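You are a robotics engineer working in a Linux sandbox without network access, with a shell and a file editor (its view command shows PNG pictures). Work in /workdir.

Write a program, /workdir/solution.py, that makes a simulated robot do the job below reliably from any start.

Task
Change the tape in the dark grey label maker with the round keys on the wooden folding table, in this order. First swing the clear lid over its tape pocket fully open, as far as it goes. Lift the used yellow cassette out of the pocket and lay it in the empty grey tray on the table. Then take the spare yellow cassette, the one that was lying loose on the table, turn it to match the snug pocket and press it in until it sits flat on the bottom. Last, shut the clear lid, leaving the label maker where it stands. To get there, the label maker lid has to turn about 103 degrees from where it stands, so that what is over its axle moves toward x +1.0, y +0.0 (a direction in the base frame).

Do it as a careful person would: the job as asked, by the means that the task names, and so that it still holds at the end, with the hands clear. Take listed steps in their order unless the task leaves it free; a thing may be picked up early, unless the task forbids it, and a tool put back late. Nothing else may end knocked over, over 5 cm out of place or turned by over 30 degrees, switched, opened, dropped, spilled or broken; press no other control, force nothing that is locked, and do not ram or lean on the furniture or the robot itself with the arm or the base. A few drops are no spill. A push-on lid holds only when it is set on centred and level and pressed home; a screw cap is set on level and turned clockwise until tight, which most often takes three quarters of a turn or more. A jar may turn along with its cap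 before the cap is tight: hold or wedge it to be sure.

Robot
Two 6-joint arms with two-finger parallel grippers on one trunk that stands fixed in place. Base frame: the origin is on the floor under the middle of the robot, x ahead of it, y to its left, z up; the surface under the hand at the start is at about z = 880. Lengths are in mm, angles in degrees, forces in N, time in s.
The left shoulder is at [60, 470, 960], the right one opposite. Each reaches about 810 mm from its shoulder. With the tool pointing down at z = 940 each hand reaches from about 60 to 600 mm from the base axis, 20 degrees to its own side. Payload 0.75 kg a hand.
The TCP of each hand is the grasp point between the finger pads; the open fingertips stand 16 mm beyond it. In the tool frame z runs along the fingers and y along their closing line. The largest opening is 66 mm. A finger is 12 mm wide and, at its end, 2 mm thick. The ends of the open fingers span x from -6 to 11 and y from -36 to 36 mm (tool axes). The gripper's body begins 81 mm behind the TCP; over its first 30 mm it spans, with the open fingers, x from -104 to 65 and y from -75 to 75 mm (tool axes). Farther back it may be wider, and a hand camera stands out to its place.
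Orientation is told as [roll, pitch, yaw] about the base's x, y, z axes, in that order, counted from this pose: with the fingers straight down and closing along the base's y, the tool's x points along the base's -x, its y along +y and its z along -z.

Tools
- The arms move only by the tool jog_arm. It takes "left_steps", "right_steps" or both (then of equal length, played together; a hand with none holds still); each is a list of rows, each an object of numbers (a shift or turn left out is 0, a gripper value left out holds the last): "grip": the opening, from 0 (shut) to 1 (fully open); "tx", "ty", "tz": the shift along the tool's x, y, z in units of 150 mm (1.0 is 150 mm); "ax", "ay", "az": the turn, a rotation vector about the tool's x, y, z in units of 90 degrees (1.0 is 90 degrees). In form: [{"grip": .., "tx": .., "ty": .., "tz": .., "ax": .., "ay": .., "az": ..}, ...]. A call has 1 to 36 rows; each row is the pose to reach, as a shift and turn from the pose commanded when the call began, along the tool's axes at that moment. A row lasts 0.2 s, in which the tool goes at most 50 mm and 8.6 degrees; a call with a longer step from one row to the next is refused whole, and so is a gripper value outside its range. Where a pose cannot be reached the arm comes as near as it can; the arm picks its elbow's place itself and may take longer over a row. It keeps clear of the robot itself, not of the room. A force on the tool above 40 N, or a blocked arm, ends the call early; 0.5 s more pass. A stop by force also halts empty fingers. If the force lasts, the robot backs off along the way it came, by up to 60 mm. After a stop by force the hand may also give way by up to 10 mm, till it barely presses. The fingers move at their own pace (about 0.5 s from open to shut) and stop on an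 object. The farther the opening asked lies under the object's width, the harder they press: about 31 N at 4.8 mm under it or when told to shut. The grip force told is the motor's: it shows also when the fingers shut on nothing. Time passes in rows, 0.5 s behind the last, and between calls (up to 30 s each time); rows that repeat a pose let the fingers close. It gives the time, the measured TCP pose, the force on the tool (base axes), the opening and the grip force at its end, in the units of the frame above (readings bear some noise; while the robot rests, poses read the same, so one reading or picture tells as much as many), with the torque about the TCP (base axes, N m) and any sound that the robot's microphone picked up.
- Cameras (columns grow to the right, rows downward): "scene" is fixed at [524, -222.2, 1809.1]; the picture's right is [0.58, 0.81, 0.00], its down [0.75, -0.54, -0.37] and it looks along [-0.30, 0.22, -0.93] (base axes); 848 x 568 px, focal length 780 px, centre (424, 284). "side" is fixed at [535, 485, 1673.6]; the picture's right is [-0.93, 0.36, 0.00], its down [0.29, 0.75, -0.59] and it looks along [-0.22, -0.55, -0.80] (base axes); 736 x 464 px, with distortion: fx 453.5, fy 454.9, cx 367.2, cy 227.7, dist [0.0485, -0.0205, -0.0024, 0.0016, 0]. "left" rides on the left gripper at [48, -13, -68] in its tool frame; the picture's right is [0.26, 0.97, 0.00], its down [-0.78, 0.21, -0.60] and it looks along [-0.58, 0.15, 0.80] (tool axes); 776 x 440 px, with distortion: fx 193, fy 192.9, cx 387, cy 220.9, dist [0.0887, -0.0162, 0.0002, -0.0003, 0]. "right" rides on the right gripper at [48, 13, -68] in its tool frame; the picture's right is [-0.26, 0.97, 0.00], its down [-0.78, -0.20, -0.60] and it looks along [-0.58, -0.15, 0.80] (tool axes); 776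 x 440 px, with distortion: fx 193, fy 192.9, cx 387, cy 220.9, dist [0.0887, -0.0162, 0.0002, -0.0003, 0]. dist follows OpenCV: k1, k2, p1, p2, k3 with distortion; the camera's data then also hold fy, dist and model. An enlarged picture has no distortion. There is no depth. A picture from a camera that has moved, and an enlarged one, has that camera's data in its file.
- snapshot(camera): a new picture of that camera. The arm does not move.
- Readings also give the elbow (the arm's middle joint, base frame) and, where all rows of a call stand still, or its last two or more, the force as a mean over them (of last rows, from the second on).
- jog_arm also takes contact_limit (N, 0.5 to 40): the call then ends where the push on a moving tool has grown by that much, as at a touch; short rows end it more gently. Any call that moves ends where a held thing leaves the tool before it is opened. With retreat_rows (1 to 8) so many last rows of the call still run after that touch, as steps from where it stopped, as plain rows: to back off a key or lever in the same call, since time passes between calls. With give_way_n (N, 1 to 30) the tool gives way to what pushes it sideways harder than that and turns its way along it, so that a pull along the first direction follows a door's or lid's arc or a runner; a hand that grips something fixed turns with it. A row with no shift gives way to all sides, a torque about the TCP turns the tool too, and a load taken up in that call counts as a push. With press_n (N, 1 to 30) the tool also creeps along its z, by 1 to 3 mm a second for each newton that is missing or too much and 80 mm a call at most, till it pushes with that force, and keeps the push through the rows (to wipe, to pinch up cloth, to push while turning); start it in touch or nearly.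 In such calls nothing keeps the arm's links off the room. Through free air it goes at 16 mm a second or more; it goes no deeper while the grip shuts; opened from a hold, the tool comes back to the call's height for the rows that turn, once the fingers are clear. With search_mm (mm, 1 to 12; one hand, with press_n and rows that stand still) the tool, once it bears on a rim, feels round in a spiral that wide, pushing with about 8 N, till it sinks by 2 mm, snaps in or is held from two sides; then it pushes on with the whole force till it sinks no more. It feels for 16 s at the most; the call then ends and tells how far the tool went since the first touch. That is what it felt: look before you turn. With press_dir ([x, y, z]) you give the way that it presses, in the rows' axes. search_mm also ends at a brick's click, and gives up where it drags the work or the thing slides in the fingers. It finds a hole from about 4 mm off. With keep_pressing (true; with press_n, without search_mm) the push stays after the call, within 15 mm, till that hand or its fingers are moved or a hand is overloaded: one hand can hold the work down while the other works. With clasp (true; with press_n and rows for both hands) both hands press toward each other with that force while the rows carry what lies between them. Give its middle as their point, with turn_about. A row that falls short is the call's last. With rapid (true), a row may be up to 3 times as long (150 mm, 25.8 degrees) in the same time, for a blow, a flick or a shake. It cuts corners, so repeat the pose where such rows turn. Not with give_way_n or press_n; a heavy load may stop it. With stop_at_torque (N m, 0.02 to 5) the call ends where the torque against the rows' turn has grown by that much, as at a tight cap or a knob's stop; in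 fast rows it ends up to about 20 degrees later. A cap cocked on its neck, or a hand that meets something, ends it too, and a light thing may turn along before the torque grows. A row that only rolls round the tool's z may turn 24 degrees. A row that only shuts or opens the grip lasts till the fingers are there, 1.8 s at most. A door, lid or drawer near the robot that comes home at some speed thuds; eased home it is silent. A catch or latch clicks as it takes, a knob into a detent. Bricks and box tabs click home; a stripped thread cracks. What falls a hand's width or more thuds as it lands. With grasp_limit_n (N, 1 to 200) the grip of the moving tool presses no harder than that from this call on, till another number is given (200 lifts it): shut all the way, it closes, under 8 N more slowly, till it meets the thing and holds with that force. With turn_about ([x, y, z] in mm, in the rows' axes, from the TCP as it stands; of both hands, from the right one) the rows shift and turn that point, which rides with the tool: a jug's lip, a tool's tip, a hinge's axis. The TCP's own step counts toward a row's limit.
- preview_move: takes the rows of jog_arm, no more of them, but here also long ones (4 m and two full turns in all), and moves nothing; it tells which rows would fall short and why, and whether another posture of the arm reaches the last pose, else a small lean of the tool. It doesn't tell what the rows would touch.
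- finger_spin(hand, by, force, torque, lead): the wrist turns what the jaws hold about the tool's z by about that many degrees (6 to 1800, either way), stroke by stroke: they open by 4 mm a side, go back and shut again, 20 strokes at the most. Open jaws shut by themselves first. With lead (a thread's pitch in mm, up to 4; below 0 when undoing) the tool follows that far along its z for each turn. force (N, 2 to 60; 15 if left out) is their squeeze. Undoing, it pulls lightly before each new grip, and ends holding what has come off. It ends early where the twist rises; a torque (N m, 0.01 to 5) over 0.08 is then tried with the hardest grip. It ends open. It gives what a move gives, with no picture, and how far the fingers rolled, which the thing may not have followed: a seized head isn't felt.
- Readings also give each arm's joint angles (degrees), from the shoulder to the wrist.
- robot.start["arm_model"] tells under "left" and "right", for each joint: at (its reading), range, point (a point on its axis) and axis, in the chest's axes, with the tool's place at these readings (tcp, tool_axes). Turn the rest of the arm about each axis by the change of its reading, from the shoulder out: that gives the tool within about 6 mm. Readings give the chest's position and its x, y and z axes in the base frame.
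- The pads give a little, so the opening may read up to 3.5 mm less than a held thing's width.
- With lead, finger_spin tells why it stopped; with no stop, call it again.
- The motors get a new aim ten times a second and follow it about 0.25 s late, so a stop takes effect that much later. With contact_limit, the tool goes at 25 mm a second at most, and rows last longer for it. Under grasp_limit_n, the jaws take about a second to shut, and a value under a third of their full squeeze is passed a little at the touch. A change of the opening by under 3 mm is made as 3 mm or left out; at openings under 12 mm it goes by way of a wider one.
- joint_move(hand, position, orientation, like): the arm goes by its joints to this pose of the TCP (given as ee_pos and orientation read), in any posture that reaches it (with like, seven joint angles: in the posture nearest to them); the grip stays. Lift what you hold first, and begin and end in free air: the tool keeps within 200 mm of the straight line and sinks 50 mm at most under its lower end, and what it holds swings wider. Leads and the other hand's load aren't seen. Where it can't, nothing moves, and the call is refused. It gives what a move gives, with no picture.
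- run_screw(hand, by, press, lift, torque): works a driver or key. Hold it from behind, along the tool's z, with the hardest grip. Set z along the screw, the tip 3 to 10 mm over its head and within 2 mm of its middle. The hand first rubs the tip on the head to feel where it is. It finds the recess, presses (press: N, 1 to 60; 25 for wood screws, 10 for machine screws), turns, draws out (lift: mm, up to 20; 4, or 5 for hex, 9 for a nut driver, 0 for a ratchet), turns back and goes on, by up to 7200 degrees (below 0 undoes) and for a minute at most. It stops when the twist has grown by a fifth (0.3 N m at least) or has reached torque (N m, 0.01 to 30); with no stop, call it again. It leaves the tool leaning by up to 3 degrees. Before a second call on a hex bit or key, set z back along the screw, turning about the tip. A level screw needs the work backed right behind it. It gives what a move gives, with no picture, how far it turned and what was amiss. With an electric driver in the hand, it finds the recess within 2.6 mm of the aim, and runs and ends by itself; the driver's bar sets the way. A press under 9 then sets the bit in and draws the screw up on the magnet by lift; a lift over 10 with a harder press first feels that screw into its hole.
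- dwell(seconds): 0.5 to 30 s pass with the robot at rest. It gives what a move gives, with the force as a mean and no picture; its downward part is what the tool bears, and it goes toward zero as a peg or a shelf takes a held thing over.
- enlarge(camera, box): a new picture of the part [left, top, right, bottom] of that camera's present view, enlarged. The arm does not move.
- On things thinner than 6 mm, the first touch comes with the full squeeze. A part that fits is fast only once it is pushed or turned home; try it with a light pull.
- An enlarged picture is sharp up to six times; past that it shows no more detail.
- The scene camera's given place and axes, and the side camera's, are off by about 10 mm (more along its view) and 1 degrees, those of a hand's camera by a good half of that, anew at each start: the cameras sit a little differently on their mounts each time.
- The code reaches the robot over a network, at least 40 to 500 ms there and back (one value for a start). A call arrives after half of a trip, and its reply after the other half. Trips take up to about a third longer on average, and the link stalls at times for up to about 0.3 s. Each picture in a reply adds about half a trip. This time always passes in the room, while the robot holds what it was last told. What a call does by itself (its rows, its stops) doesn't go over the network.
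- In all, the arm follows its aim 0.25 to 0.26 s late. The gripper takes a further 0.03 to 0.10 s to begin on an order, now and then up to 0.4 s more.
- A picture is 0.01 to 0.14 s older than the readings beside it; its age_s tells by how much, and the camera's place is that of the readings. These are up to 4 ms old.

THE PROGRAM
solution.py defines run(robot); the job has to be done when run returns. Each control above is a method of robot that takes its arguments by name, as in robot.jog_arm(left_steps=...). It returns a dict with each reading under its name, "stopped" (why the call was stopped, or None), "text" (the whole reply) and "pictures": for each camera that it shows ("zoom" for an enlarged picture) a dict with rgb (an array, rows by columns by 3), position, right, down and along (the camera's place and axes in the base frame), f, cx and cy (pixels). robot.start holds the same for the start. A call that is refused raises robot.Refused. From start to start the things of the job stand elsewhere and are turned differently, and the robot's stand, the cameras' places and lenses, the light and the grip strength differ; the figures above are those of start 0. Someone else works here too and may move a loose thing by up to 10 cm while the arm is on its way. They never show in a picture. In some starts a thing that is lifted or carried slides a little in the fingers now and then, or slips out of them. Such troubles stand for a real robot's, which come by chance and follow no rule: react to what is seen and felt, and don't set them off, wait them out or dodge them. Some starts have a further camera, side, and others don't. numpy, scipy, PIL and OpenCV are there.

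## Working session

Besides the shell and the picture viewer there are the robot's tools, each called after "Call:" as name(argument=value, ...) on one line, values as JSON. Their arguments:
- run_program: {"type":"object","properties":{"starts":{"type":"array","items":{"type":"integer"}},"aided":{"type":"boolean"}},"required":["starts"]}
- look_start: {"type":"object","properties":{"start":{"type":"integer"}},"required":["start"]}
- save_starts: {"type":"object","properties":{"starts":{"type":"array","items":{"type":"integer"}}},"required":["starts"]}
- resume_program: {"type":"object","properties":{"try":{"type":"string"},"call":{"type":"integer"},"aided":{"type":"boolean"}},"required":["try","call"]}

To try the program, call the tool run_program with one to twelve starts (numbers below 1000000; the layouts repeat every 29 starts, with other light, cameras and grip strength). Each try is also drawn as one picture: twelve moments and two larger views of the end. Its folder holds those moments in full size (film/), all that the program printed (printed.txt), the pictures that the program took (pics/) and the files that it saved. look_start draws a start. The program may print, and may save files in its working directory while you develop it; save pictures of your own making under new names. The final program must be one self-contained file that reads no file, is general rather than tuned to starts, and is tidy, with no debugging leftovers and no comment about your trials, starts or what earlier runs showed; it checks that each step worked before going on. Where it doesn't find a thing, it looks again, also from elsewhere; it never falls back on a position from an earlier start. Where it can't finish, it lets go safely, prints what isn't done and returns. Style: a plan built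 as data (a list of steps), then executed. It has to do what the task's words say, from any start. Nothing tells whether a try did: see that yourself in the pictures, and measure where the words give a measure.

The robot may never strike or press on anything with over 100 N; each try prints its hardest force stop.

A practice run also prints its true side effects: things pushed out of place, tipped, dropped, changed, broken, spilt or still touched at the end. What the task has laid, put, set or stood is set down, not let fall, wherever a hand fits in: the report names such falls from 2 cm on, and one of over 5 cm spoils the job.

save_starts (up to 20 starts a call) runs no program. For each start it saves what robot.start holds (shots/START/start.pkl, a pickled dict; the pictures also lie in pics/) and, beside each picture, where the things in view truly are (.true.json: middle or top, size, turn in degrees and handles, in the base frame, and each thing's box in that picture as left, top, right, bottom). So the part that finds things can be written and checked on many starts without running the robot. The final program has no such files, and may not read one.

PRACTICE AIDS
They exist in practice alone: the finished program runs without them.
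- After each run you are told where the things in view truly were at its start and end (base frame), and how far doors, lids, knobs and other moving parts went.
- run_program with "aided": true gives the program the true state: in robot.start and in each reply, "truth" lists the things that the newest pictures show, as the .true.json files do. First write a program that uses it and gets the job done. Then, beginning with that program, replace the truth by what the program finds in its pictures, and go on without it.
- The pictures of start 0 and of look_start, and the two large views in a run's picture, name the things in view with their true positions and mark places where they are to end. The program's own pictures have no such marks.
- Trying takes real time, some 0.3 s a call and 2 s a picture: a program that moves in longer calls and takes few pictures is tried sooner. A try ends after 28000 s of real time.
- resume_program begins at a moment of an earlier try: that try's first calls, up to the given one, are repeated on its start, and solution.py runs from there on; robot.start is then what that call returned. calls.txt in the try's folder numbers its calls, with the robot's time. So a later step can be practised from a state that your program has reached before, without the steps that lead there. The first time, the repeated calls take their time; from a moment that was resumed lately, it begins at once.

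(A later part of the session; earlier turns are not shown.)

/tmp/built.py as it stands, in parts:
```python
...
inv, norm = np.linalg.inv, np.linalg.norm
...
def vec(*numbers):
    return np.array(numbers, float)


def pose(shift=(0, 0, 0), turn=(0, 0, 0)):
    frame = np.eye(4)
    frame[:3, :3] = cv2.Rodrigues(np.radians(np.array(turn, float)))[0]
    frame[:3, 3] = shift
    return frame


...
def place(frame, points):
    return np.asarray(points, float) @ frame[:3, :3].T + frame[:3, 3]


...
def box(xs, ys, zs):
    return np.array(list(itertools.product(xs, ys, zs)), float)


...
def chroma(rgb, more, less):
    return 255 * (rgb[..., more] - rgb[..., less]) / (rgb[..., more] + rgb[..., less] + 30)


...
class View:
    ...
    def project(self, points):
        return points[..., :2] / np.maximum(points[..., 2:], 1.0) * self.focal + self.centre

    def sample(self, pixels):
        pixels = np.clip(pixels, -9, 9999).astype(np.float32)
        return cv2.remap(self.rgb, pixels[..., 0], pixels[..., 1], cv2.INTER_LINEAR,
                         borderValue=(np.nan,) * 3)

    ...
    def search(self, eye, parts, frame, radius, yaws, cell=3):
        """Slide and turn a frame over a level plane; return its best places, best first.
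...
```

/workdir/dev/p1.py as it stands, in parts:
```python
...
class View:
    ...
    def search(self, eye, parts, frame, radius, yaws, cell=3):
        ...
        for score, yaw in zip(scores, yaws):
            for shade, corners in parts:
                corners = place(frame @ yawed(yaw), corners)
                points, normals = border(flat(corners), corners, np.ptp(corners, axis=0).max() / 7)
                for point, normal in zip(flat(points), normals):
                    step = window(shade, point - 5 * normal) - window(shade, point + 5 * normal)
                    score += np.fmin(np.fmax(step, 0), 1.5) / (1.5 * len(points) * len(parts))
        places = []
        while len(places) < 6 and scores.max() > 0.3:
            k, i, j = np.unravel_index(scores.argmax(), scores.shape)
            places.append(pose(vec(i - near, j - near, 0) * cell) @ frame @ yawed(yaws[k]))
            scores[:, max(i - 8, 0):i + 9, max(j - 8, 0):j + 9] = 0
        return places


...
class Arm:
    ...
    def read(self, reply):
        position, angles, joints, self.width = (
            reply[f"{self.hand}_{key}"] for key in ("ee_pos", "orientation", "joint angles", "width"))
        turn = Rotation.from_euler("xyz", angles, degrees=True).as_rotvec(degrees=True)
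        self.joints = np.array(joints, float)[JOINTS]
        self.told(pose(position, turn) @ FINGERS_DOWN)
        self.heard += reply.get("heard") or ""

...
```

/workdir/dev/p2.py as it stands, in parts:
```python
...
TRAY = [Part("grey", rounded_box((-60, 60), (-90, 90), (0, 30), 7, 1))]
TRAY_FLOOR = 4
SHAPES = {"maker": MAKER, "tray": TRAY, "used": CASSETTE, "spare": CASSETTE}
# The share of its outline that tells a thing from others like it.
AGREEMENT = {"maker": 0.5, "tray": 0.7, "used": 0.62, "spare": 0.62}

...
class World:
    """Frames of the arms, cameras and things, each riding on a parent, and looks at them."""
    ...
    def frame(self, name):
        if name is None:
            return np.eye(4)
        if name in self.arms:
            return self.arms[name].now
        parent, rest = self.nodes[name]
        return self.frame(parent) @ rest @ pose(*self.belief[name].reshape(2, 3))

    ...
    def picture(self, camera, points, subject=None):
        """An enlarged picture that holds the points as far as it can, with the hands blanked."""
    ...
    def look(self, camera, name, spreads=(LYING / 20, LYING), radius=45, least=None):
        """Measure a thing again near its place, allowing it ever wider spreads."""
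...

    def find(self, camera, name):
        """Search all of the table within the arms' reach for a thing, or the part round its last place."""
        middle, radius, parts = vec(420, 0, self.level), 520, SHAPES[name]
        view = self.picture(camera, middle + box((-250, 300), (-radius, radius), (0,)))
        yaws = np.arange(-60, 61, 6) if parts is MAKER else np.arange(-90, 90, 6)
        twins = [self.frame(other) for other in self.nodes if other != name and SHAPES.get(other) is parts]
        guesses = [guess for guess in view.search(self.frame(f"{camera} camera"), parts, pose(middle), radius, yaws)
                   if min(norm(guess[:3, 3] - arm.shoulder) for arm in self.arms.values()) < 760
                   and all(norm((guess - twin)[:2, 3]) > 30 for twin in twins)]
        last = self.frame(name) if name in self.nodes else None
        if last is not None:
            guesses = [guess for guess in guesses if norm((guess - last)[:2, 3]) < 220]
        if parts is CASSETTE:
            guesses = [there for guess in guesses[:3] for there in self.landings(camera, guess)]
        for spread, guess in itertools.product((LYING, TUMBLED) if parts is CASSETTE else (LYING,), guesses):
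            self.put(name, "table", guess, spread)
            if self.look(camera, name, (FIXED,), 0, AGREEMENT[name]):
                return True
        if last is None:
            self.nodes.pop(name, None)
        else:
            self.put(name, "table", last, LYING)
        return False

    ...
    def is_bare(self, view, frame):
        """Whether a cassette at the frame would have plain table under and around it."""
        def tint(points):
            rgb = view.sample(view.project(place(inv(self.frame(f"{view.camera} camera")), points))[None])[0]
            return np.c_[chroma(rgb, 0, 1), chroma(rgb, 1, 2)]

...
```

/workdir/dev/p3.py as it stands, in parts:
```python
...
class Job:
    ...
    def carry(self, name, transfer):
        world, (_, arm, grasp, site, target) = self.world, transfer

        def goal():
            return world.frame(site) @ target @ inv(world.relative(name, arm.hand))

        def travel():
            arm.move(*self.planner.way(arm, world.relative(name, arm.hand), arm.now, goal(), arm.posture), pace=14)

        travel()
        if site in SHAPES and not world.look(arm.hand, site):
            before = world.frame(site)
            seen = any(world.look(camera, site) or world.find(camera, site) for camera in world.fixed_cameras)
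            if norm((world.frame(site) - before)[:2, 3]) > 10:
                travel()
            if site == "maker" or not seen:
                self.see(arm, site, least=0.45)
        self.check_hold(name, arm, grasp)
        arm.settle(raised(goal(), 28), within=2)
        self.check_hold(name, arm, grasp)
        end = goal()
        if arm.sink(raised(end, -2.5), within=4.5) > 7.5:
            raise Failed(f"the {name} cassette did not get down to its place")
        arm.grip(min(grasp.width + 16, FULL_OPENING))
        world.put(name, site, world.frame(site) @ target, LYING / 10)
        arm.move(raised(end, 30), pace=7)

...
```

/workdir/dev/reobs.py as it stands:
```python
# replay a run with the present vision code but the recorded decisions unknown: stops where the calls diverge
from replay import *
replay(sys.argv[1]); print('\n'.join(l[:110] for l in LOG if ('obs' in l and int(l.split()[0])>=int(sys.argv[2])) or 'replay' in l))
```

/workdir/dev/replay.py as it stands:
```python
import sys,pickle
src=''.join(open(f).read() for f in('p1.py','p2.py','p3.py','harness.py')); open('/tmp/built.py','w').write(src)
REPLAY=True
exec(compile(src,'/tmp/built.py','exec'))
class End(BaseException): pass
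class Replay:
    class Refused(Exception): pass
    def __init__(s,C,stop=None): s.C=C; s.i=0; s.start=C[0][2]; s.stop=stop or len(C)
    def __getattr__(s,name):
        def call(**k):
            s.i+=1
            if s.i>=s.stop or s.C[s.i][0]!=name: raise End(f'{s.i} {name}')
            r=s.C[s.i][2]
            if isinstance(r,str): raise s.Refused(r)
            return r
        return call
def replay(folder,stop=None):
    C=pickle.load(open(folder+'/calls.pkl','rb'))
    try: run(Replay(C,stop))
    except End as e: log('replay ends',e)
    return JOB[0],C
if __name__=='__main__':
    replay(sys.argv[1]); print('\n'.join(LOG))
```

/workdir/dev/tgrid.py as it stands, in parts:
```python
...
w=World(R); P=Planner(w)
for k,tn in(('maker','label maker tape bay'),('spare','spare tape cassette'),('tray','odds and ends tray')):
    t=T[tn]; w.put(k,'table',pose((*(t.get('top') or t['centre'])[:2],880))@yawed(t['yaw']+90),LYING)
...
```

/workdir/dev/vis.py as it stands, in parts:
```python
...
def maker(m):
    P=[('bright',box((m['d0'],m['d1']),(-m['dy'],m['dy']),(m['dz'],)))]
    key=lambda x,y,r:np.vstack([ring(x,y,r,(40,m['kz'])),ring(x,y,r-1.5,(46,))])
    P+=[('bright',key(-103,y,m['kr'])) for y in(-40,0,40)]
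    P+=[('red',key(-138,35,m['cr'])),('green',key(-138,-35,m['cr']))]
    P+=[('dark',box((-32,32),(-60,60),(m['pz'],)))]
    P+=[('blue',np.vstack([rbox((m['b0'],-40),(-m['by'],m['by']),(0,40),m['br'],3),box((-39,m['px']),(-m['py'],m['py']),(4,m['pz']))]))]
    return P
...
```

View /tmp/a.png

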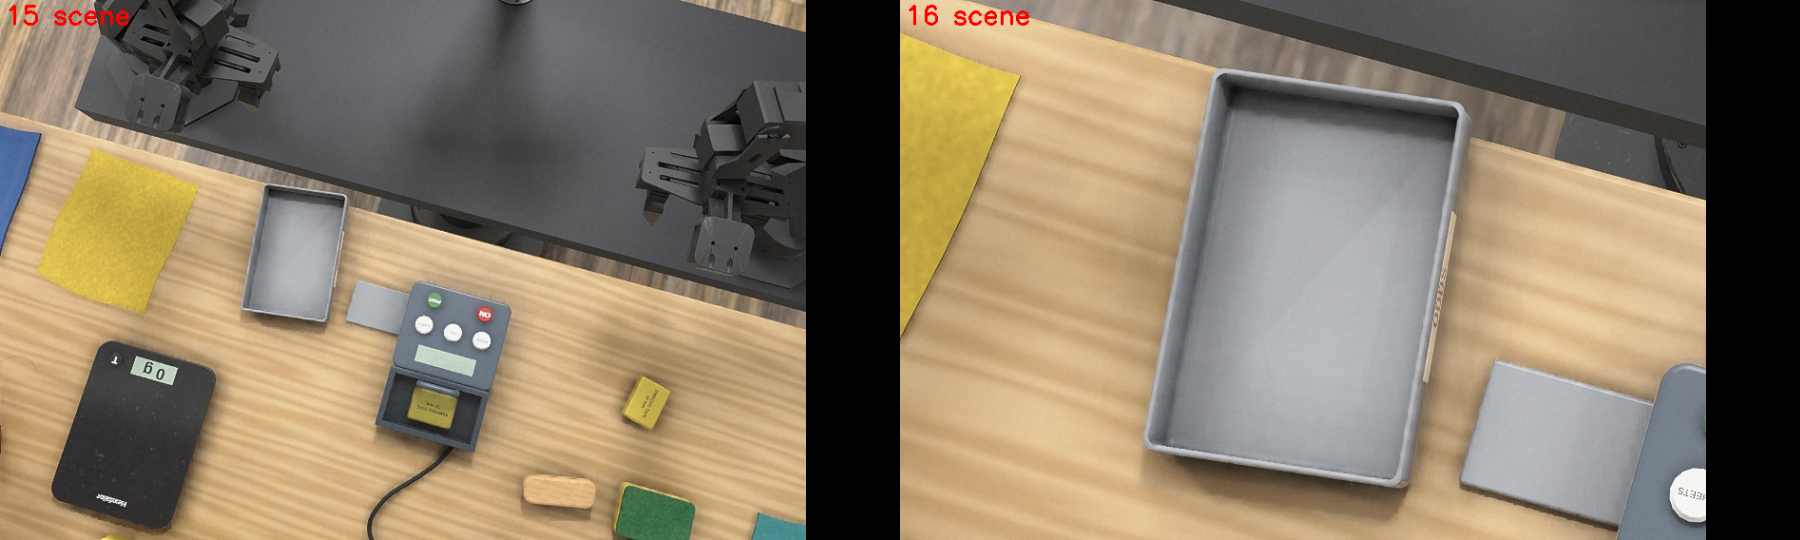

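```bash
cd /workdir/dev; cat > traytest.py <<'EOF'
from replay import *
import glob
class Stop(BaseException): pass
find=World.find
def f(w,camera,name):
    if name!='tray': return find(w,camera,name)
    middle,radius=vec(420,0,w.level),520
    view=w.picture(camera, middle + box((-250, 300), (-radius, radius), (0,)))
    eye=w.frame(camera+' camera'); t=REC.T['odds and ends tray']['centre']; out=''
    def rgb(P): return view.sample(view.project(place(inv(eye),P))[None])[0]
    wood=np.nanmedian(rgb(place(w.frame('maker'), box(np.arange(-190, 100, 10), (-200, -170, 100, 120), (0,)))),axis=0)
    for g in view.search(eye,TRAY,pose(middle),radius,np.arange(-90,90,6)):
        c=rgb(place(g,box(np.arange(-40,41,10),np.arange(-70,71,10),(4,))))
        ratio=np.nanmedian(c.mean(1))/wood.mean(); ch=chroma(c,2,0)/20
        out+=f" | {'T' if norm(g[:2,3]-t[:2])<30 else 'm' if norm(g[:2,3]-place(w.frame('maker'),(-60,0,0))[:2])<90 else ' '} {ratio:.2f} {np.nanpercentile(ch,20):4.1f} {np.nanpercentile(ch,80):4.1f}"
    print(name_, f'{wood.mean():.0f} {chroma(wood,2,0)/20:.1f}',out); raise Stop
World.find=f
seen=set()
for d in sorted(glob.glob('../runs/01[3-7]_*'))[::-1]:
    name_=d.split('_')[-1][5:]
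    if name_ in seen: continue
    seen.add(name_)
    try: replay(d)
    except Stop: pass
EOF
python traytest.py
```

```text
Traceback (most recent call last):
  File "/tmp/built.py", line 1355, in run
    try: _run(REC)
         ~~~~^^^^^
  File "/tmp/built.py", line 1279, in run
    if not carry_out(robot, job, step):
           ~~~~~~~~~^^^^^^^^^^^^^^^^^^
  File "/tmp/built.py", line 1350, in carry_out
    log('==', step.words); return _carry(robot, job, step)
                                  ~~~~~~^^^^^^^^^^^^^^^^^^
  File "/tmp/built.py", line 1268, in carry_out
    guarded(step.do, attempt)
    ~~~~~~~^^^^^^^^^^^^^^^^^^
  File "/tmp/built.py", line 1262, in guarded
    return action(job, *arguments)
  File "/tmp/built.py", line 1249, in <lambda>
    Step("find the label maker, the tray and the spare cassette", lambda job, _: job.survey(), Job.surveyed, 2),
                                                                                 ~~~~~~~~~~^^
  File "/tmp/built.py", line 987, in survey
    self.locate("tray")
    ~~~~~~~~~~~^^^^^^^^
  File "/tmp/built.py", line 964, in locate
    if known and self.world.look(camera, name) or self.world.find(camera, name):
                                                  ~~~~~~~~~~~~~~~^^^^^^^^^^^^^^
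  File "/workdir/dev/traytest.py", line 9, in f
    eye=w.frame(camera+' camera'); t=REC.T['odds and ends tray']['centre']; out=''
                                     ^^^
NameError: name 'REC' is not defined
Traceback (most recent call last):
  File "/tmp/built.py", line 1355, in run
    try: _run(REC)
         ~~~~^^^^^
  File "/tmp/built.py", line 1279, in run
    if not carry_out(robot, job, step):
           ~~~~~~~~~^^^^^^^^^^^^^^^^^^
  File "/tmp/built.py", line 1350, in carry_out
    log('==', step.words); return _carry(robot, job, step)
                                  ~~~~~~^^^^^^^^^^^^^^^^^^
  File "/tmp/built.py", line 1268, in carry_out
    guarded(step.do, attempt)
    ~~~~~~~^^^^^^^^^^^^^^^^^^
  File "/tmp/built.py", line 1262, in guarded
    return action(job, *arguments)
  File "/tmp/built.py", line 1249, in <lambda>
    Step("find the label maker, the tray and the spare cassette", lambda job, _: job.survey(), Job.surveyed, 2),
                                                                                 ~~~~~~~~~~^^
  File "/tmp/built.py", line 987, in survey
    self.locate("tray")
    ~~~~~~~~~~~^^^^^^^^
  File "/tmp/built.py", line 964, in locate
    if known and self.world.look(camera, name) or self.world.find(camera, name):
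                                                  ~~~~~~~~~~~~~~~^^^^^^^^^^^^^^
  File "/workdir/dev/traytest.py", line 9, in f
    eye=w.frame(camera+' camera'); t=REC.T['odds and ends tray']['centre']; out=''
                                     ^^^
NameError: name 'REC' is not defined
Traceback (most recent call last):
  File "/tmp/built.py", line 1355, in run
    try: _run(REC)
         ~~~~^^^^^
  File "/tmp/built.py", line 1279, in run
    if not carry_out(robot, job, step):
           ~~~~~~~~~^^^^^^^^^^^^^^^^^^
  File "/tmp/built.py", line 1350, in carry_out
    log('==', step.words); return _carry(robot, job, step)
                                  ~~~~~~^^^^^^^^^^^^^^^^^^
  File "/tmp/built.py", line 1268, in carry_out
    guarded(step.do, attempt)
    ~~~~~~~^^^^^^^^^^^^^^^^^^
  File "/tmp/built.py", line 1262, in guarded
    return action(job, *arguments)
  File "/tmp/built.py", line 1249, in <lambda>
    Step("find the label maker, the tray and the spare cassette", lambda job, _: job.survey(), Job.surveyed, 2),
                                                                                 ~~~~~~~~~~^^
  File "/tmp/built.py", line 987, in survey
    self.locate("tray")
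    ~~~~~~~~~~~^^^^^^^^
  File "/tmp/built.py", line 964, in locate
    if known and self.world.look(camera, name) or self.world.find(camera, name):
                                                  ~~~~~~~~~~~~~~~^^^^^^^^^^^^^^
  File "/workdir/dev/traytest.py", line 9, in f
    eye=w.frame(camera+' camera'); t=REC.T['odds and ends tray']['centre']; out=''
                                     ^^^
NameError: name 'REC' is not defined
Traceback (most recent call last):
  File "/tmp/built.py", line 1355, in run
    try: _run(REC)
         ~~~~^^^^^
  File "/tmp/built.py", line 1279, in run
    if not carry_out(robot, job, step):
           ~~~~~~~~~^^^^^^^^^^^^^^^^^^
  File "/tmp/built.py", line 1350, in carry_out
    log('==', step.words); return _carry(robot, job, step)
                                  ~~~~~~^^^^^^^^^^^^^^^^^^
  File "/tmp/built.py", line 1268, in carry_out
    guarded(step.do, attempt)
    ~~~~~~~^^^^^^^^^^^^^^^^^^
  File "/tmp/built.py", line 1262, in guarded
    return action(job, *arguments)
  File "/tmp/built.py", line 1249, in <lambda>
    Step("find the label maker, the tray and the spare cassette", lambda job, _: job.survey(), Job.surveyed, 2),
                                                                                 ~~~~~~~~~~^^
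  File "/tmp/built.py", line 987, in survey
    self.locate("tray")
    ~~~~~~~~~~~^^^^^^^^
  File "/tmp/built.py", line 964, in locate
    if known and self.world.look(camera, name) or self.world.find(camera, name):
                                                  ~~~~~~~~~~~~~~~^^^^^^^^^^^^^^
  File "/workdir/dev/traytest.py", line 9, in f
    eye=w.frame(camera+' camera'); t=REC.T['odds and ends tray']['centre']; out=''
                                     ^^^
NameError: name 'REC' is not defined
Traceback (most recent call last):
  File "/tmp/built.py", line 1355, in run
    try: _run(REC)
         ~~~~^^^^^
  File "/tmp/built.py", line 1279, in run
    if not carry_out(robot, job, step):
           ~~~~~~~~~^^^^^^^^^^^^^^^^^^
  File "/tmp/built.py", line 1350, in carry_out
    log('==', step.words); return _carry(robot, job, step)
                                  ~~~~~~^^^^^^^^^^^^^^^^^^
  File "/tmp/built.py", line 1268, in carry_out
    guarded(step.do, attempt)
    ~~~~~~~^^^^^^^^^^^^^^^^^^
  File "/tmp/built.py", line 1262, in guarded
    return action(job, *arguments)
  File "/tmp/built.py", line 1249, in <lambda>
    Step("find the label maker, the tray and the spare cassette", lambda job, _: job.survey(), Job.surveyed, 2),
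                                                                                 ~~~~~~~~~~^^
  File "/tmp/built.py", line 987, in survey
    self.locate("tray")
    ~~~~~~~~~~~^^^^^^^^
  File "/tmp/built.py", line 964, in locate
    if known and self.world.look(camera, name) or self.world.find(camera, name):
                                                  ~~~~~~~~~~~~~~~^^^^^^^^^^^^^^
  File "/workdir/dev/traytest.py", line 9, in f
    eye=w.frame(camera+' camera'); t=REC.T['odds and ends tray']['centre']; out=''
                                     ^^^
NameError: name 'REC' is not defined
Traceback (most recent call last):
  File "/tmp/built.py", line 1355, in run
    try: _run(REC)
         ~~~~^^^^^
  File "/tmp/built.py", line 1279, in run
    if not carry_out(robot, job, step):
           ~~~~~~~~~^^^^^^^^^^^^^^^^^^
  File "/tmp/built.py", line 1350, in carry_out
    log('==', step.words); return _carry(robot, job, step)
                                  ~~~~~~^^^^^^^^^^^^^^^^^^
  File "/tmp/built.py", line 1268, in carry_out
    guarded(step.do, attempt)
    ~~~~~~~^^^^^^^^^^^^^^^^^^
  File "/tmp/built.py", line 1262, in guarded
    return action(job, *arguments)
  File "/tmp/built.py", line 1249, in <lambda>
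    Step("find the label maker, the tray and the spare cassette", lambda job, _: job.survey(), Job.surveyed, 2),
                                                                                 ~~~~~~~~~~^^
  File "/tmp/built.py", line 987, in survey
    self.locate("tray")
    ~~~~~~~~~~~^^^^^^^^
  File "/tmp/built.py", line 964, in locate
    if known and self.world.look(camera, name) or self.world.find(camera, name):
                                                  ~~~~~~~~~~~~~~~^^^^^^^^^^^^^^
  File "/workdir/dev/traytest.py", line 9, in f
    eye=w.frame(camera+' camera'); t=REC.T['odds and ends tray']['centre']; out=''
                                     ^^^
NameError: name 'REC' is not defined
Traceback (most recent call last):
  File "/tmp/built.py", line 1355, in run
    try: _run(REC)
         ~~~~^^^^^
  File "/tmp/built.py", line 1279, in run
    if not carry_out(robot, job, step):
           ~~~~~~~~~^^^^^^^^^^^^^^^^^^
  File "/tmp/built.py", line 1350, in carry_out
    log('==', step.words); return _carry(robot, job, step)
                                  ~~~~~~^^^^^^^^^^^^^^^^^^
  File "/tmp/built.py", line 1268, in carry_out
    guarded(step.do, attempt)
    ~~~~~~~^^^^^^^^^^^^^^^^^^
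  File "/tmp/built.py", line 1262, in guarded
    return action(job, *arguments)
  File "/tmp/built.py", line 1249, in <lambda>
    Step("find the label maker, the tray and the spare cassette", lambda job, _: job.survey(), Job.surveyed, 2),
                                                                                 ~~~~~~~~~~^^
  File "/tmp/built.py", line 987, in survey
    self.locate("tray")
    ~~~~~~~~~~~^^^^^^^^
  File "/tmp/built.py", line 964, in locate
    if known and self.world.look(camera, name) or self.world.find(camera, name):
                                                  ~~~~~~~~~~~~~~~^^^^^^^^^^^^^^
  File "/workdir/dev/traytest.py", line 9, in f
    eye=w.frame(camera+' camera'); t=REC.T['odds and ends tray']['centre']; out=''
                                     ^^^
NameError: name 'REC' is not defined
Traceback (most recent call last):
  File "/tmp/built.py", line 1355, in run
    try: _run(REC)
         ~~~~^^^^^
  File "/tmp/built.py", line 1279, in run
    if not carry_out(robot, job, step):
           ~~~~~~~~~^^^^^^^^^^^^^^^^^^
  File "/tmp/built.py", line 1350, in carry_out
    log('==', step.words); return _carry(robot, job, step)
                                  ~~~~~~^^^^^^^^^^^^^^^^^^
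  File "/tmp/built.py", line 1268, in carry_out
    guarded(step.do, attempt)
    ~~~~~~~^^^^^^^^^^^^^^^^^^
  File "/tmp/built.py", line 1262, in guarded
    return action(job, *arguments)
  File "/tmp/built.py", line 1249, in <lambda>
    Step("find the label maker, the tray and the spare cassette", lambda job, _: job.survey(), Job.surveyed, 2),
                                                                                 ~~~~~~~~~~^^
  File "/tmp/built.py", line 987, in survey
    self.locate("tray")
    ~~~~~~~~~~~^^^^^^^^
  File "/tmp/built.py", line 964, in locate
    if known and self.world.look(camera, name) or self.world.find(camera, name):
                                                  ~~~~~~~~~~~~~~~^^^^^^^^^^^^^^
  File "/workdir/dev/traytest.py", line 9, in f
    eye=w.frame(camera+' camera'); t=REC.T['odds and ends tray']['centre']; out=''
                                     ^^^
NameError: name 'REC' is not defined
Traceback (most recent call last):
  File "/tmp/built.py", line 1355, in run
    try: _run(REC)
         ~~~~^^^^^
  File "/tmp/built.py", line 1279, in run
    if not carry_out(robot, job, step):
           ~~~~~~~~~^^^^^^^^^^^^^^^^^^
  File "/tmp/built.py", line 1350, in carry_out
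    log('==', step.words); return _carry(robot, job, step)
                                  ~~~~~~^^^^^^^^^^^^^^^^^^
  File "/tmp/built.py", line 1268, in carry_out
    guarded(step.do, attempt)
    ~~~~~~~^^^^^^^^^^^^^^^^^^
  File "/tmp/built.py", line 1262, in guarded
    return action(job, *arguments)
  File "/tmp/built.py", line 1249, in <lambda>
    Step("find the label maker, the tray and the spare cassette", lambda job, _: job.survey(), Job.surveyed, 2),
                                                                                 ~~~~~~~~~~^^
  File "/tmp/built.py", line 987, in survey
    self.locate("tray")
    ~~~~~~~~~~~^^^^^^^^
  File "/tmp/built.py", line 964, in locate
    if known and self.world.look(camera, name) or self.world.find(camera, name):
                                                  ~~~~~~~~~~~~~~~^^^^^^^^^^^^^^
  File "/workdir/dev/traytest.py", line 9, in f
    eye=w.frame(camera+' camera'); t=REC.T['odds and ends tray']['centre']; out=''
                                     ^^^
NameError: name 'REC' is not defined
Traceback (most recent call last):
  File "/tmp/built.py", line 1355, in run
    try: _run(REC)
         ~~~~^^^^^
  File "/tmp/built.py", line 1279, in run
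    if not carry_out(robot, job, step):
           ~~~~~~~~~^^^^^^^^^^^^^^^^^^
  File "/tmp/built.py", line 1350, in carry_out
    log('==', step.words); return _carry(robot, job, step)
                                  ~~~~~~^^^^^^^^^^^^^^^^^^
  File "/tmp/built.py", line 1268, in carry_out
    guarded(step.do, attempt)
    ~~~~~~~^^^^^^^^^^^^^^^^^^
  File "/tmp/built.py", line 1262, in guarded
    return action(job, *arguments)
  File "/tmp/built.py", line 1249, in <lambda>
    Step("find the label maker, the tray and the spare cassette", lambda job, _: job.survey(), Job.surveyed, 2),
                                                                                 ~~~~~~~~~~^^
  File "/tmp/built.py", line 987, in survey
    self.locate("tray")
    ~~~~~~~~~~~^^^^^^^^
  File "/tmp/built.py", line 964, in locate
    if known and self.world.look(camera, name) or self.world.find(camera, name):
                                                  ~~~~~~~~~~~~~~~^^^^^^^^^^^^^^
  File "/workdir/dev/traytest.py", line 9, in f
    eye=w.frame(camera+' camera'); t=REC.T['odds and ends tray']['centre']; out=''
                                     ^^^
NameError: name 'REC' is not defined
Traceback (most recent call last):
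  File "/tmp/built.py", line 1355, in run
    try: _run(REC)
         ~~~~^^^^^
  File "/tmp/built.py", line 1279, in run
    if not carry_out(robot, job, step):
           ~~~~~~~~~^^^^^^^^^^^^^^^^^^
  File "/tmp/built.py", line 1350, in carry_out
    log('==', step.words); return _carry(robot, job, step)
                                  ~~~~~~^^^^^^^^^^^^^^^^^^
  File "/tmp/built.py", line 1268, in carry_out
    guarded(step.do, attempt)
    ~~~~~~~^^^^^^^^^^^^^^^^^^
  File "/tmp/built.py", line 1262, in guarded
    return action(job, *arguments)
  File "/tmp/built.py", line 1249, in <lambda>
    Step("find the label maker, the tray and the spare cassette", lambda job, _: job.survey(), Job.surveyed, 2),
                                                                                 ~~~~~~~~~~^^
  File "/tmp/built.py", line 987, in survey
    self.locate("tray")
    ~~~~~~~~~~~^^^^^^^^
  File "/tmp/built.py", line 964, in locate
    if known and self.world.look(camera, name) or self.world.find(camera, name):
                                                  ~~~~~~~~~~~~~~~^^^^^^^^^^^^^^
  File "/workdir/dev/traytest.py", line 9, in f
    eye=w.frame(camera+' camera'); t=REC.T['odds and ends tray']['centre']; out=''
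                                     ^^^
NameError: name 'REC' is not defined
Traceback (most recent call last):
  File "/tmp/built.py", line 1355, in run
    try: _run(REC)
         ~~~~^^^^^
  File "/tmp/built.py", line 1279, in run
    if not carry_out(robot, job, step):
           ~~~~~~~~~^^^^^^^^^^^^^^^^^^
  File "/tmp/built.py", line 1350, in carry_out
    log('==', step.words); return _carry(robot, job, step)
                                  ~~~~~~^^^^^^^^^^^^^^^^^^
  File "/tmp/built.py", line 1268, in carry_out
    guarded(step.do, attempt)
    ~~~~~~~^^^^^^^^^^^^^^^^^^
  File "/tmp/built.py", line 1262, in guarded
    return action(job, *arguments)
  File "/tmp/built.py", line 1249, in <lambda>
    Step("find the label maker, the tray and the spare cassette", lambda job, _: job.survey(), Job.surveyed, 2),
                                                                                 ~~~~~~~~~~^^
  File "/tmp/built.py", line 987, in survey
    self.locate("tray")
    ~~~~~~~~~~~^^^^^^^^
  File "/tmp/built.py", line 964, in locate
    if known and self.world.look(camera, name) or self.world.find(camera, name):
                                                  ~~~~~~~~~~~~~~~^^^^^^^^^^^^^^
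  File "/workdir/dev/traytest.py", line 9, in f
    eye=w.frame(camera+' camera'); t=REC.T['odds and ends tray']['centre']; out=''
                                     ^^^
NameError: name 'REC' is not defined
Traceback (most recent call last):
  File "/tmp/built.py", line 1355, in run
    try: _run(REC)
         ~~~~^^^^^
  File "/tmp/built.py", line 1279, in run
    if not carry_out(robot, job, step):
           ~~~~~~~~~^^^^^^^^^^^^^^^^^^
  File "/tmp/built.py", line 1350, in carry_out
    log('==', step.words); return _carry(robot, job, step)
                                  ~~~~~~^^^^^^^^^^^^^^^^^^
  File "/tmp/built.py", line 1268, in carry_out
    guarded(step.do, attempt)
    ~~~~~~~^^^^^^^^^^^^^^^^^^
  File "/tmp/built.py", line 1262, in guarded
    return action(job, *arguments)
  File "/tmp/built.py", line 1249, in <lambda>
    Step("find the label maker, the tray and the spare cassette", lambda job, _: job.survey(), Job.surveyed, 2),
                                                                                 ~~~~~~~~~~^^
  File "/tmp/built.py", line 987, in survey
    self.locate("tray")
    ~~~~~~~~~~~^^^^^^^^
  File "/tmp/built.py", line 964, in locate
    if known and self.world.look(camera, name) or self.world.find(camera, name):
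                                                  ~~~~~~~~~~~~~~~^^^^^^^^^^^^^^
  File "/workdir/dev/traytest.py", line 9, in f
    eye=w.frame(camera+' camera'); t=REC.T['odds and ends tray']['centre']; out=''
                                     ^^^
NameError: name 'REC' is not defined
Traceback (most recent call last):
  File "/tmp/built.py", line 1355, in run
    try: _run(REC)
         ~~~~^^^^^
  File "/tmp/built.py", line 1279, in run
    if not carry_out(robot, job, step):
           ~~~~~~~~~^^^^^^^^^^^^^^^^^^
  File "/tmp/built.py", line 1350, in carry_out
    log('==', step.words); return _carry(robot, job, step)
                                  ~~~~~~^^^^^^^^^^^^^^^^^^
  File "/tmp/built.py", line 1268, in carry_out
    guarded(step.do, attempt)
    ~~~~~~~^^^^^^^^^^^^^^^^^^
  File "/tmp/built.py", line 1262, in guarded
    return action(job, *arguments)
  File "/tmp/built.py", line 1249, in <lambda>
    Step("find the label maker, the tray and the spare cassette", lambda job, _: job.survey(), Job.surveyed, 2),
                                                                                 ~~~~~~~~~~^^
  File "/tmp/built.py", line 987, in survey
    self.locate("tray")
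    ~~~~~~~~~~~^^^^^^^^
  File "/tmp/built.py", line 964, in locate
    if known and self.world.look(camera, name) or self.world.find(camera, name):
                                                  ~~~~~~~~~~~~~~~^^^^^^^^^^^^^^
  File "/workdir/dev/traytest.py", line 9, in f
    eye=w.frame(camera+' camera'); t=REC.T['odds and ends tray']['centre']; out=''
                                     ^^^
NameError: name 'REC' is not defined
Traceback (most recent call last):
  File "/tmp/built.py", line 1355, in run
    try: _run(REC)
         ~~~~^^^^^
  File "/tmp/built.py", line 1279, in run
    if not carry_out(robot, job, step):
           ~~~~~~~~~^^^^^^^^^^^^^^^^^^
  File "/tmp/built.py", line 1350, in carry_out
    log('==', step.words); return _carry(robot, job, step)
                                  ~~~~~~^^^^^^^^^^^^^^^^^^
  File "/tmp/built.py", line 1268, in carry_out
    guarded(step.do, attempt)
    ~~~~~~~^^^^^^^^^^^^^^^^^^
  File "/tmp/built.py", line 1262, in guarded
    return action(job, *arguments)
  File "/tmp/built.py", line 1249, in <lambda>
    Step("find the label maker, the tray and the spare cassette", lambda job, _: job.survey(), Job.surveyed, 2),
                                                                                 ~~~~~~~~~~^^
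  File "/tmp/built.py", line 987, in survey
    self.locate("tray")
    ~~~~~~~~~~~^^^^^^^^
  File "/tmp/built.py", line 964, in locate
    if known and self.world.look(camera, name) or self.world.find(camera, name):
                                                  ~~~~~~~~~~~~~~~^^^^^^^^^^^^^^
  File "/workdir/dev/traytest.py", line 9, in f
    eye=w.frame(camera+' camera'); t=REC.T['odds and ends tray']['centre']; out=''
                                     ^^^
NameError: name 'REC' is not defined
Traceback (most recent call last):
  File "/tmp/built.py", line 1355, in run
    try: _run(REC)
         ~~~~^^^^^
  File "/tmp/built.py", line 1279, in run
    if not carry_out(robot, job, step):
           ~~~~~~~~~^^^^^^^^^^^^^^^^^^
  File "/tmp/built.py", line 1350, in carry_out
    log('==', step.words); return _carry(robot, job, step)
                                  ~~~~~~^^^^^^^^^^^^^^^^^^
  File "/tmp/built.py", line 1268, in carry_out
    guarded(step.do, attempt)
    ~~~~~~~^^^^^^^^^^^^^^^^^^
  File "/tmp/built.py", line 1262, in guarded
    return action(job, *arguments)
  File "/tmp/built.py", line 1249, in <lambda>
    Step("find the label maker, the tray and the spare cassette", lambda job, _: job.survey(), Job.surveyed, 2),
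                                                                                 ~~~~~~~~~~^^
  File "/tmp/built.py", line 987, in survey
    self.locate("tray")
    ~~~~~~~~~~~^^^^^^^^
  File "/tmp/built.py", line 964, in locate
    if known and self.world.look(camera, name) or self.world.find(camera, name):
                                                  ~~~~~~~~~~~~~~~^^^^^^^^^^^^^^
  File "/workdir/dev/traytest.py", line 9, in f
    eye=w.frame(camera+' camera'); t=REC.T['odds and ends tray']['centre']; out=''
                                     ^^^
NameError: name 'REC' is not defined
Traceback (most recent call last):
  File "/tmp/built.py", line 1355, in run
    try: _run(REC)
         ~~~~^^^^^
  File "/tmp/built.py", line 1279, in run
    if not carry_out(robot, job, step):
           ~~~~~~~~~^^^^^^^^^^^^^^^^^^
  File "/tmp/built.py", line 1350, in carry_out
    log('==', step.words); return _carry(robot, job, step)
                                  ~~~~~~^^^^^^^^^^^^^^^^^^
  File "/tmp/built.py", line 1268, in carry_out
    guarded(step.do, attempt)
    ~~~~~~~^^^^^^^^^^^^^^^^^^
  File "/tmp/built.py", line 1262, in guarded
    return action(job, *arguments)
  File "/tmp/built.py", line 1249, in <lambda>
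    Step("find the label maker, the tray and the spare cassette", lambda job, _: job.survey(), Job.surveyed, 2),
                                                                                 ~~~~~~~~~~^^
  File "/tmp/built.py", line 987, in survey
    self.locate("tray")
    ~~~~~~~~~~~^^^^^^^^
  File "/tmp/built.py", line 964, in locate
    if known and self.world.look(camera, name) or self.world.find(camera, name):
                                                  ~~~~~~~~~~~~~~~^^^^^^^^^^^^^^
  File "/workdir/dev/traytest.py", line 9, in f
    eye=w.frame(camera+' camera'); t=REC.T['odds and ends tray']['centre']; out=''
                                     ^^^
NameError: name 'REC' is not defined
Traceback (most recent call last):
  File "/tmp/built.py", line 1355, in run
    try: _run(REC)
         ~~~~^^^^^
  File "/tmp/built.py", line 1279, in run
    if not carry_out(robot, job, step):
           ~~~~~~~~~^^^^^^^^^^^^^^^^^^
  File "/tmp/built.py", line 1350, in carry_out
    log('==', step.words); return _carry(robot, job, step)
                                  ~~~~~~^^^^^^^^^^^^^^^^^^
  File "/tmp/built.py", line 1268, in carry_out
    guarded(step.do, attempt)
    ~~~~~~~^^^^^^^^^^^^^^^^^^
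  File "/tmp/built.py", line 1262, in guarded
    return action(job, *arguments)
  File "/tmp/built.py", line 1249, in <lambda>
    Step("find the label maker, the tray and the spare cassette", lambda job, _: job.survey(), Job.surveyed, 2),
                                                                                 ~~~~~~~~~~^^
  File "/tmp/built.py", line 987, in survey
    self.locate("tray")
    ~~~~~~~~~~~^^^^^^^^
  File "/tmp/built.py", line 964, in locate
    if known and self.world.look(camera, name) or self.world.find(camera, name):
                                                  ~~~~~~~~~~~~~~~^^^^^^^^^^^^^^
  File "/workdir/dev/traytest.py", line 9, in f
    eye=w.frame(camera+' camera'); t=REC.T['odds and ends tray']['centre']; out=''
                                     ^^^
NameError: name 'REC' is not defined
Traceback (most recent call last):
  File "/tmp/built.py", line 1355, in run
    try: _run(REC)
         ~~~~^^^^^
  File "/tmp/built.py", line 1279, in run
    if not carry_out(robot, job, step):
           ~~~~~~~~~^^^^^^^^^^^^^^^^^^
  File "/tmp/built.py", line 1350, in carry_out
    log('==', step.words); return _carry(robot, job, step)
                                  ~~~~~~^^^^^^^^^^^^^^^^^^
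  File "/tmp/built.py", line 1268, in carry_out
    guarded(step.do, attempt)
    ~~~~~~~^^^^^^^^^^^^^^^^^^
  File "/tmp/built.py", line 1262, in guarded
    return action(job, *arguments)
  File "/tmp/built.py", line 1249, in <lambda>
    Step("find the label maker, the tray and the spare cassette", lambda job, _: job.survey(), Job.surveyed, 2),
                                                                                 ~~~~~~~~~~^^
  File "/tmp/built.py", line 987, in survey
    self.locate("tray")
    ~~~~~~~~~~~^^^^^^^^
  File "/tmp/built.py", line 964, in locate
    if known and self.world.look(camera, name) or self.world.find(camera, name):
                                                  ~~~~~~~~~~~~~~~^^^^^^^^^^^^^^
  File "/workdir/dev/traytest.py", line 9, in f
    eye=w.frame(camera+' camera'); t=REC.T['odds and ends tray']['centre']; out=''
                                     ^^^
NameError: name 'REC' is not defined
Traceback (most recent call last):
  File "/tmp/built.py", line 1355, in run
    try: _run(REC)
         ~~~~^^^^^
  File "/tmp/built.py", line 1279, in run
    if not carry_out(robot, job, step):
           ~~~~~~~~~^^^^^^^^^^^^^^^^^^
  File "/tmp/built.py", line 1350, in carry_out
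    log('==', step.words); return _carry(robot, job, step)
                                  ~~~~~~^^^^^^^^^^^^^^^^^^
  File "/tmp/built.py", line 1268, in carry_out
    guarded(step.do, attempt)
    ~~~~~~~^^^^^^^^^^^^^^^^^^
  File "/tmp/built.py", line 1262, in guarded
    return action(job, *arguments)
  File "/tmp/built.py", line 1249, in <lambda>
    Step("find the label maker, the tray and the spare cassette", lambda job, _: job.survey(), Job.surveyed, 2),
                                                                                 ~~~~~~~~~~^^
  File "/tmp/built.py", line 987, in survey
    self.locate("tray")
    ~~~~~~~~~~~^^^^^^^^
  File "/tmp/built.py", line 964, in locate
    if known and self.world.look(camera, name) or self.world.find(camera, name):
                                                  ~~~~~~~~~~~~~~~^^^^^^^^^^^^^^
  File "/workdir/dev/traytest.py", line 9, in f
    eye=w.frame(camera+' camera'); t=REC.T['odds and ends tray']['centre']; out=''
                                     ^^^
NameError: name 'REC' is not defined
Traceback (most recent call last):
  File "/tmp/built.py", line 1355, in run
    try: _run(REC)
         ~~~~^^^^^
  File "/tmp/built.py", line 1279, in run
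    if not carry_out(robot, job, step):
           ~~~~~~~~~^^^^^^^^^^^^^^^^^^
  File "/tmp/built.py", line 1350, in carry_out
    log('==', step.words); return _carry(robot, job, step)
                                  ~~~~~~^^^^^^^^^^^^^^^^^^
  File "/tmp/built.py", line 1268, in carry_out
    guarded(step.do, attempt)
    ~~~~~~~^^^^^^^^^^^^^^^^^^
  File "/tmp/built.py", line 1262, in guarded
    return action(job, *arguments)
  File "/tmp/built.py", line 1249, in <lambda>
    Step("find the label maker, the tray and the spare cassette", lambda job, _: job.survey(), Job.surveyed, 2),
                                                                                 ~~~~~~~~~~^^
  File "/tmp/built.py", line 987, in survey
    self.locate("tray")
    ~~~~~~~~~~~^^^^^^^^
  File "/tmp/built.py", line 964, in locate
    if known and self.world.look(camera, name) or self.world.find(camera, name):
                                                  ~~~~~~~~~~~~~~~^^^^^^^^^^^^^^
  File "/workdir/dev/traytest.py", line 9, in f
    eye=w.frame(camera+' camera'); t=REC.T['odds and ends tray']['centre']; out=''
                                     ^^^
NameError: name 'REC' is not defined
Traceback (most recent call last):
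  File "/tmp/built.py", line 1355, in run
    try: _run(REC)
         ~~~~^^^^^
  File "/tmp/built.py", line 1279, in run
    if not carry_out(robot, job, step):
           ~~~~~~~~~^^^^^^^^^^^^^^^^^^
  File "/tmp/built.py", line 1350, in carry_out
    log('==', step.words); return _carry(robot, job, step)
                                  ~~~~~~^^^^^^^^^^^^^^^^^^
  File "/tmp/built.py", line 1268, in carry_out
    guarded(step.do, attempt)
    ~~~~~~~^^^^^^^^^^^^^^^^^^
  File "/tmp/built.py", line 1262, in guarded
    return action(job, *arguments)
  File "/tmp/built.py", line 1249, in <lambda>
    Step("find the label maker, the tray and the spare cassette", lambda job, _: job.survey(), Job.surveyed, 2),
                                                                                 ~~~~~~~~~~^^
  File "/tmp/built.py", line 987, in survey
    self.locate("tray")
    ~~~~~~~~~~~^^^^^^^^
  File "/tmp/built.py", line 964, in locate
    if known and self.world.look(camera, name) or self.world.find(camera, name):
                                                  ~~~~~~~~~~~~~~~^^^^^^^^^^^^^^
  File "/workdir/dev/traytest.py", line 9, in f
    eye=w.frame(camera+' camera'); t=REC.T['odds and ends tray']['centre']; out=''
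                                     ^^^
NameError: name 'REC' is not defined
```

```bash
cd /workdir/dev; sed -i "s/^import glob/import glob, replay as rp/; s/t=REC.T/t=rp.REC.T/" traytest.py && python traytest.py 2>&1 | cut -c1-135 | head -26
```

```text
8 149 -2.7  | T 0.94  0.2  0.3 |   0.89  0.1  0.3 | m 0.69  0.1  1.1 | m 0.61 -2.0  1.0 | m 0.66  0.0  1.1 | T 0.94  0.2  0.3
58 181 -2.9  | T 0.97 -0.0  0.0 | m 0.62 -3.2  0.8 | m 0.64 -0.2  0.9 |   0.94 -0.6  0.0 |   0.28 -0.5 -0.2 | m 0.77 -1.3  0.9
15 173 -2.5  | T 0.99  0.2  0.2 | m 0.68 -0.4  1.0 |   1.00  0.2  0.2 |   0.33 -0.2 -0.0 |   0.34 -0.2 -0.0 |   0.29 -0.2 -0.1
14 163 -3.1  | T 0.91 -0.2 -0.2 | m 0.64 -3.0  0.5 |   0.91 -0.3 -0.2 | m 0.65 -0.4  0.6 |   0.88 -0.3 -0.2 | m 0.53 -3.1  0.5
12 138 -3.0  | T 0.88  0.0  0.1 |   0.88 -0.0  0.1 | m 0.66 -2.4  0.8 |   0.28 -0.3 -0.1 |   0.54 -3.4 -0.1 | m 0.67 -0.2  0.9
11 183 -2.5  | T 0.99  0.2  0.2 |   0.98  0.2  0.2 | m 0.70 -1.1  0.9 | T 0.96 -0.1  0.2 | m 0.72 -0.0  1.0 | m 0.75  0.0  1.0
5 181 -2.6  | T 0.98  0.0  0.1 | m 0.71 -2.3  0.7 |   0.94  0.0  0.1 |   0.95 -0.5  0.1 |   0.89 -2.5  0.1 | m 0.79 -0.0  0.7
4 192 -3.3  | T 0.85 -0.8 -0.8 |   0.34 -1.1 -1.0 |   0.33 -1.1 -1.0 |   0.68 -4.1 -1.1 | m 0.67 -3.5 -0.1 | m 0.71 -0.8 -0.1
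47 170 -3.3  | T 0.76 -0.6 -0.5 |   0.32 -0.8 -0.7 | m 0.72 -3.0  0.2 | T 0.72 -0.6 -0.5 | m 0.67 -3.2  0.2 |   0.78 -1.0 -0.5
45 199 -3.2  | T 0.93 -0.4 -0.4 | m 0.66 -3.8  0.4 | m 0.68 -0.6  0.5 |   0.87 -0.5 -0.4 | m 0.75 -2.6  0.5 | T 0.94 -0.5 -0.4
38 127 -3.1  | T 0.70 -0.6 -0.5 |   0.69 -0.6 -0.5 | m 0.75 -0.4  0.2 | m 0.69 -3.3  0.2 |   0.28 -0.7 -0.6 |   0.28 -0.7 -0.6
35 158 -3.2  | T 0.92 -0.1  0.0 | m 0.67 -0.2  0.9 |   0.27 -0.5 -0.3 | m 0.66 -0.2  0.9 |   0.27 -0.5 -0.3 | m 0.64 -2.4  0.9
33 171 -2.9  | T 0.85 -0.3 -0.2 |   0.85 -0.3 -0.2 | m 0.67 -3.1  0.4 | m 0.73 -0.3  0.4 |   0.80 -3.0 -0.2 | T 0.81 -0.3 -0.2
29 174 -2.7  | T 0.98  0.3  0.3 | m 0.64 -0.3  1.0 | m 0.64  0.0  1.0 |   0.32 -0.2  0.0 |   0.27 -0.2 -0.1 |   0.95  0.2  0.3
6 203 -2.8  | T 0.91  0.0  0.1 | m 0.66 -3.0  0.8 |   0.51 -3.2 -0.1 |   0.76 -3.2 -0.2 | m 0.70 -0.1  0.9 |   0.29 -0.4 -0.3
3 183 -2.5  | T 0.89  0.2  0.3 | m 0.64 -1.4  1.1 | m 0.66  0.0  1.1 |   0.80 -0.5  0.2 |   0.89  0.2  0.3 | m 0.70 -1.9  1.1
2 160 -2.8  | T 0.96  0.2  0.2 |   0.55 -3.3  0.1 | m 0.75  0.0  0.9 |   0.32 -0.2 -0.0 | m 0.68 -0.0  0.9 |   0.55 -3.5  0.1
18 151 -2.7  | T 0.81  0.3  0.4 | m 0.65 -3.1  1.3 | T 0.76  0.2  0.3 | m 0.67  0.0  1.3 | T 0.82  0.3  0.4 | m 0.69  0.1  1.3
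16 181 -2.6  | T 0.89  0.0  0.1 | T 0.83 -0.0  0.1 | m 0.69 -2.8  0.8 |   0.91 -0.0  0.1 | m 0.71 -0.3  0.8 | m 0.72 -0.2  0.8
10 182 -2.3  | T 0.95  0.5  0.5 |   0.92 -0.3  0.5 | m 0.75  0.3  1.2 | m 0.69 -0.8  1.2 |   0.95  0.5  0.5 | m 0.71  0.0  1.2
9 164 -2.2  | T 0.74  0.3  0.4 |   0.74  0.3  0.4 |   0.31  0.1  0.2 | m 0.79  0.3  1.0 | m 0.72 -2.2  1.0 |   0.31  0.1  0.2
1 163 -2.8  | T 0.88 -0.1  0.0 |   0.34 -0.3 -0.2 | m 0.63 -0.6  0.7 |   0.32 -0.4 -0.2 | m 0.78 -0.2  0.7 |   0.26 -0.4 -0.3
```

```bash
cd /workdir/dev && python - <<'EOF'
def sub(f,a,b):
    s=open(f).read(); assert s.count(a)==1,(f,a,s.count(a)); open(f,'w').write(s.replace(a,b))
sub('p1.py','scores.max() > 0.3:','scores.max() > 0.12:')
sub('p2.py','"tray": 0.7,','"tray": 0.52,')
sub('p2.py','''        guesses = [guess for guess in view.search(self.frame(f"{camera} camera"), parts, pose(middle), radius, yaws)
                   if min(norm(guess[:3, 3] - arm.shoulder) for arm in self.arms.values()) < 760
                   and all(norm((guess - twin)[:2, 3]) > 30 for twin in twins)]
        last = self.frame(name) if name in self.nodes else None
        if last is not None:
            guesses = [guess for guess in guesses if norm((guess - last)[:2, 3]) < 220]
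''','''        guesses = [guess for guess in view.search(self.frame(f"{camera} camera"), parts, pose(middle), radius, yaws)
                   if self.may_be(name, view, guess)]
        last = self.frame(name) if name in self.nodes else None
''')
sub('p2.py','''        twins = [self.frame(other) for other in self.nodes if other != name and SHAPES.get(other) is parts]
''','')
sub('p2.py','''    def find(self, camera, name):
        """Search all of the table within the arms' reach for a thing, or the part round its last place."""
''','''    def colours(self, view, frame, points):
        seen = place(inv(self.frame(f"{view.camera} camera")) @ frame, points)
        return view.sample(view.project(seen)[None])[0]

    def wood(self, view):
        """The colour of the table round the label maker."""
        beside = box(np.arange(-190, 100, 10), (-200, -170, 100, 120), (0,))
        return np.nanmedian(self.colours(view, self.frame("maker"), beside), axis=0)

    def may_be(self, name, view, frame):
        """Whether a thing can be at the frame: in reach, near its last place and not taken for another."""
        def distance(other, point=(0, 0, 0)):
            return norm((place(self.frame(other), point) - frame[:3, 3])[:2])

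        if min(norm(frame[:3, 3] - arm.shoulder) for arm in self.arms.values()) > 760:
            return False
        if name in self.nodes and distance(name) > 220:
            return False
        if name == "tray":
            floor = self.colours(view, frame, box(range(-40, 41, 10), range(-70, 71, 10), (TRAY_FLOOR,)))
            black = (floor.mean(1) < 0.5 * self.wood(view).mean()).mean() > 0.5
            return not black and distance("maker", (-60, 0, 0)) > 110
        return all(distance(twin) > 30 for twin in self.nodes if twin != name and SHAPES.get(twin) is SHAPES[name])

    def find(self, camera, name):
        """Search all of the table within the arms' reach for a thing."""
''')
s=open('p2.py').read()
i=s.index('        def tint(points):')
s=s[:i]+'''        spot, wood = self.colours(view, frame, box(range(-26, 27, 4), range(-48, 49, 4), (0,))), self.wood(view)
        odd = np.hypot(*(chroma(spot, i, i + 1) - chroma(wood, i, i + 1) for i in (0, 1))) > 16
        return np.isnan(spot).mean() < 0.5 and odd.mean() < 0.05
'''
open('p2.py','w').write(s)
sub('p3.py','''if site in SHAPES and not world.look(arm.hand, site):''','''if site in SHAPES and not world.look(arm.hand, site, least=0.7 if site == "tray" else None):''')
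EOF
python reobs.py ../runs/017_start15 13 2>&1 | head -12
```

```text
14   obs scene maker OK 0.89 [460.2  55.5 880.7] 0.8 t0.0 
16   obs scene tray OK 0.70 [ 310.8 -187.8  880.7] -82.4 t0.0 
18   obs scene spare OK 0.98 [373.5 340.9 880.5] 77.1 t0.1 
19   obs scene maker OK 0.87 [459.4  60.4 880.8] 0.7 t0.1 
22   obs right maker OK 0.72 [453.1  55.5 879.1] 0.4 t0.1 
24   obs right maker OK 0.74 [452.8  54.9 879.4] 0.3 t0.1 
29   obs left maker OK 0.24,0.30,0.74 [456.8  54.8 879.4] -0.5 t0.1 
replay ends 30 jog_arm
```

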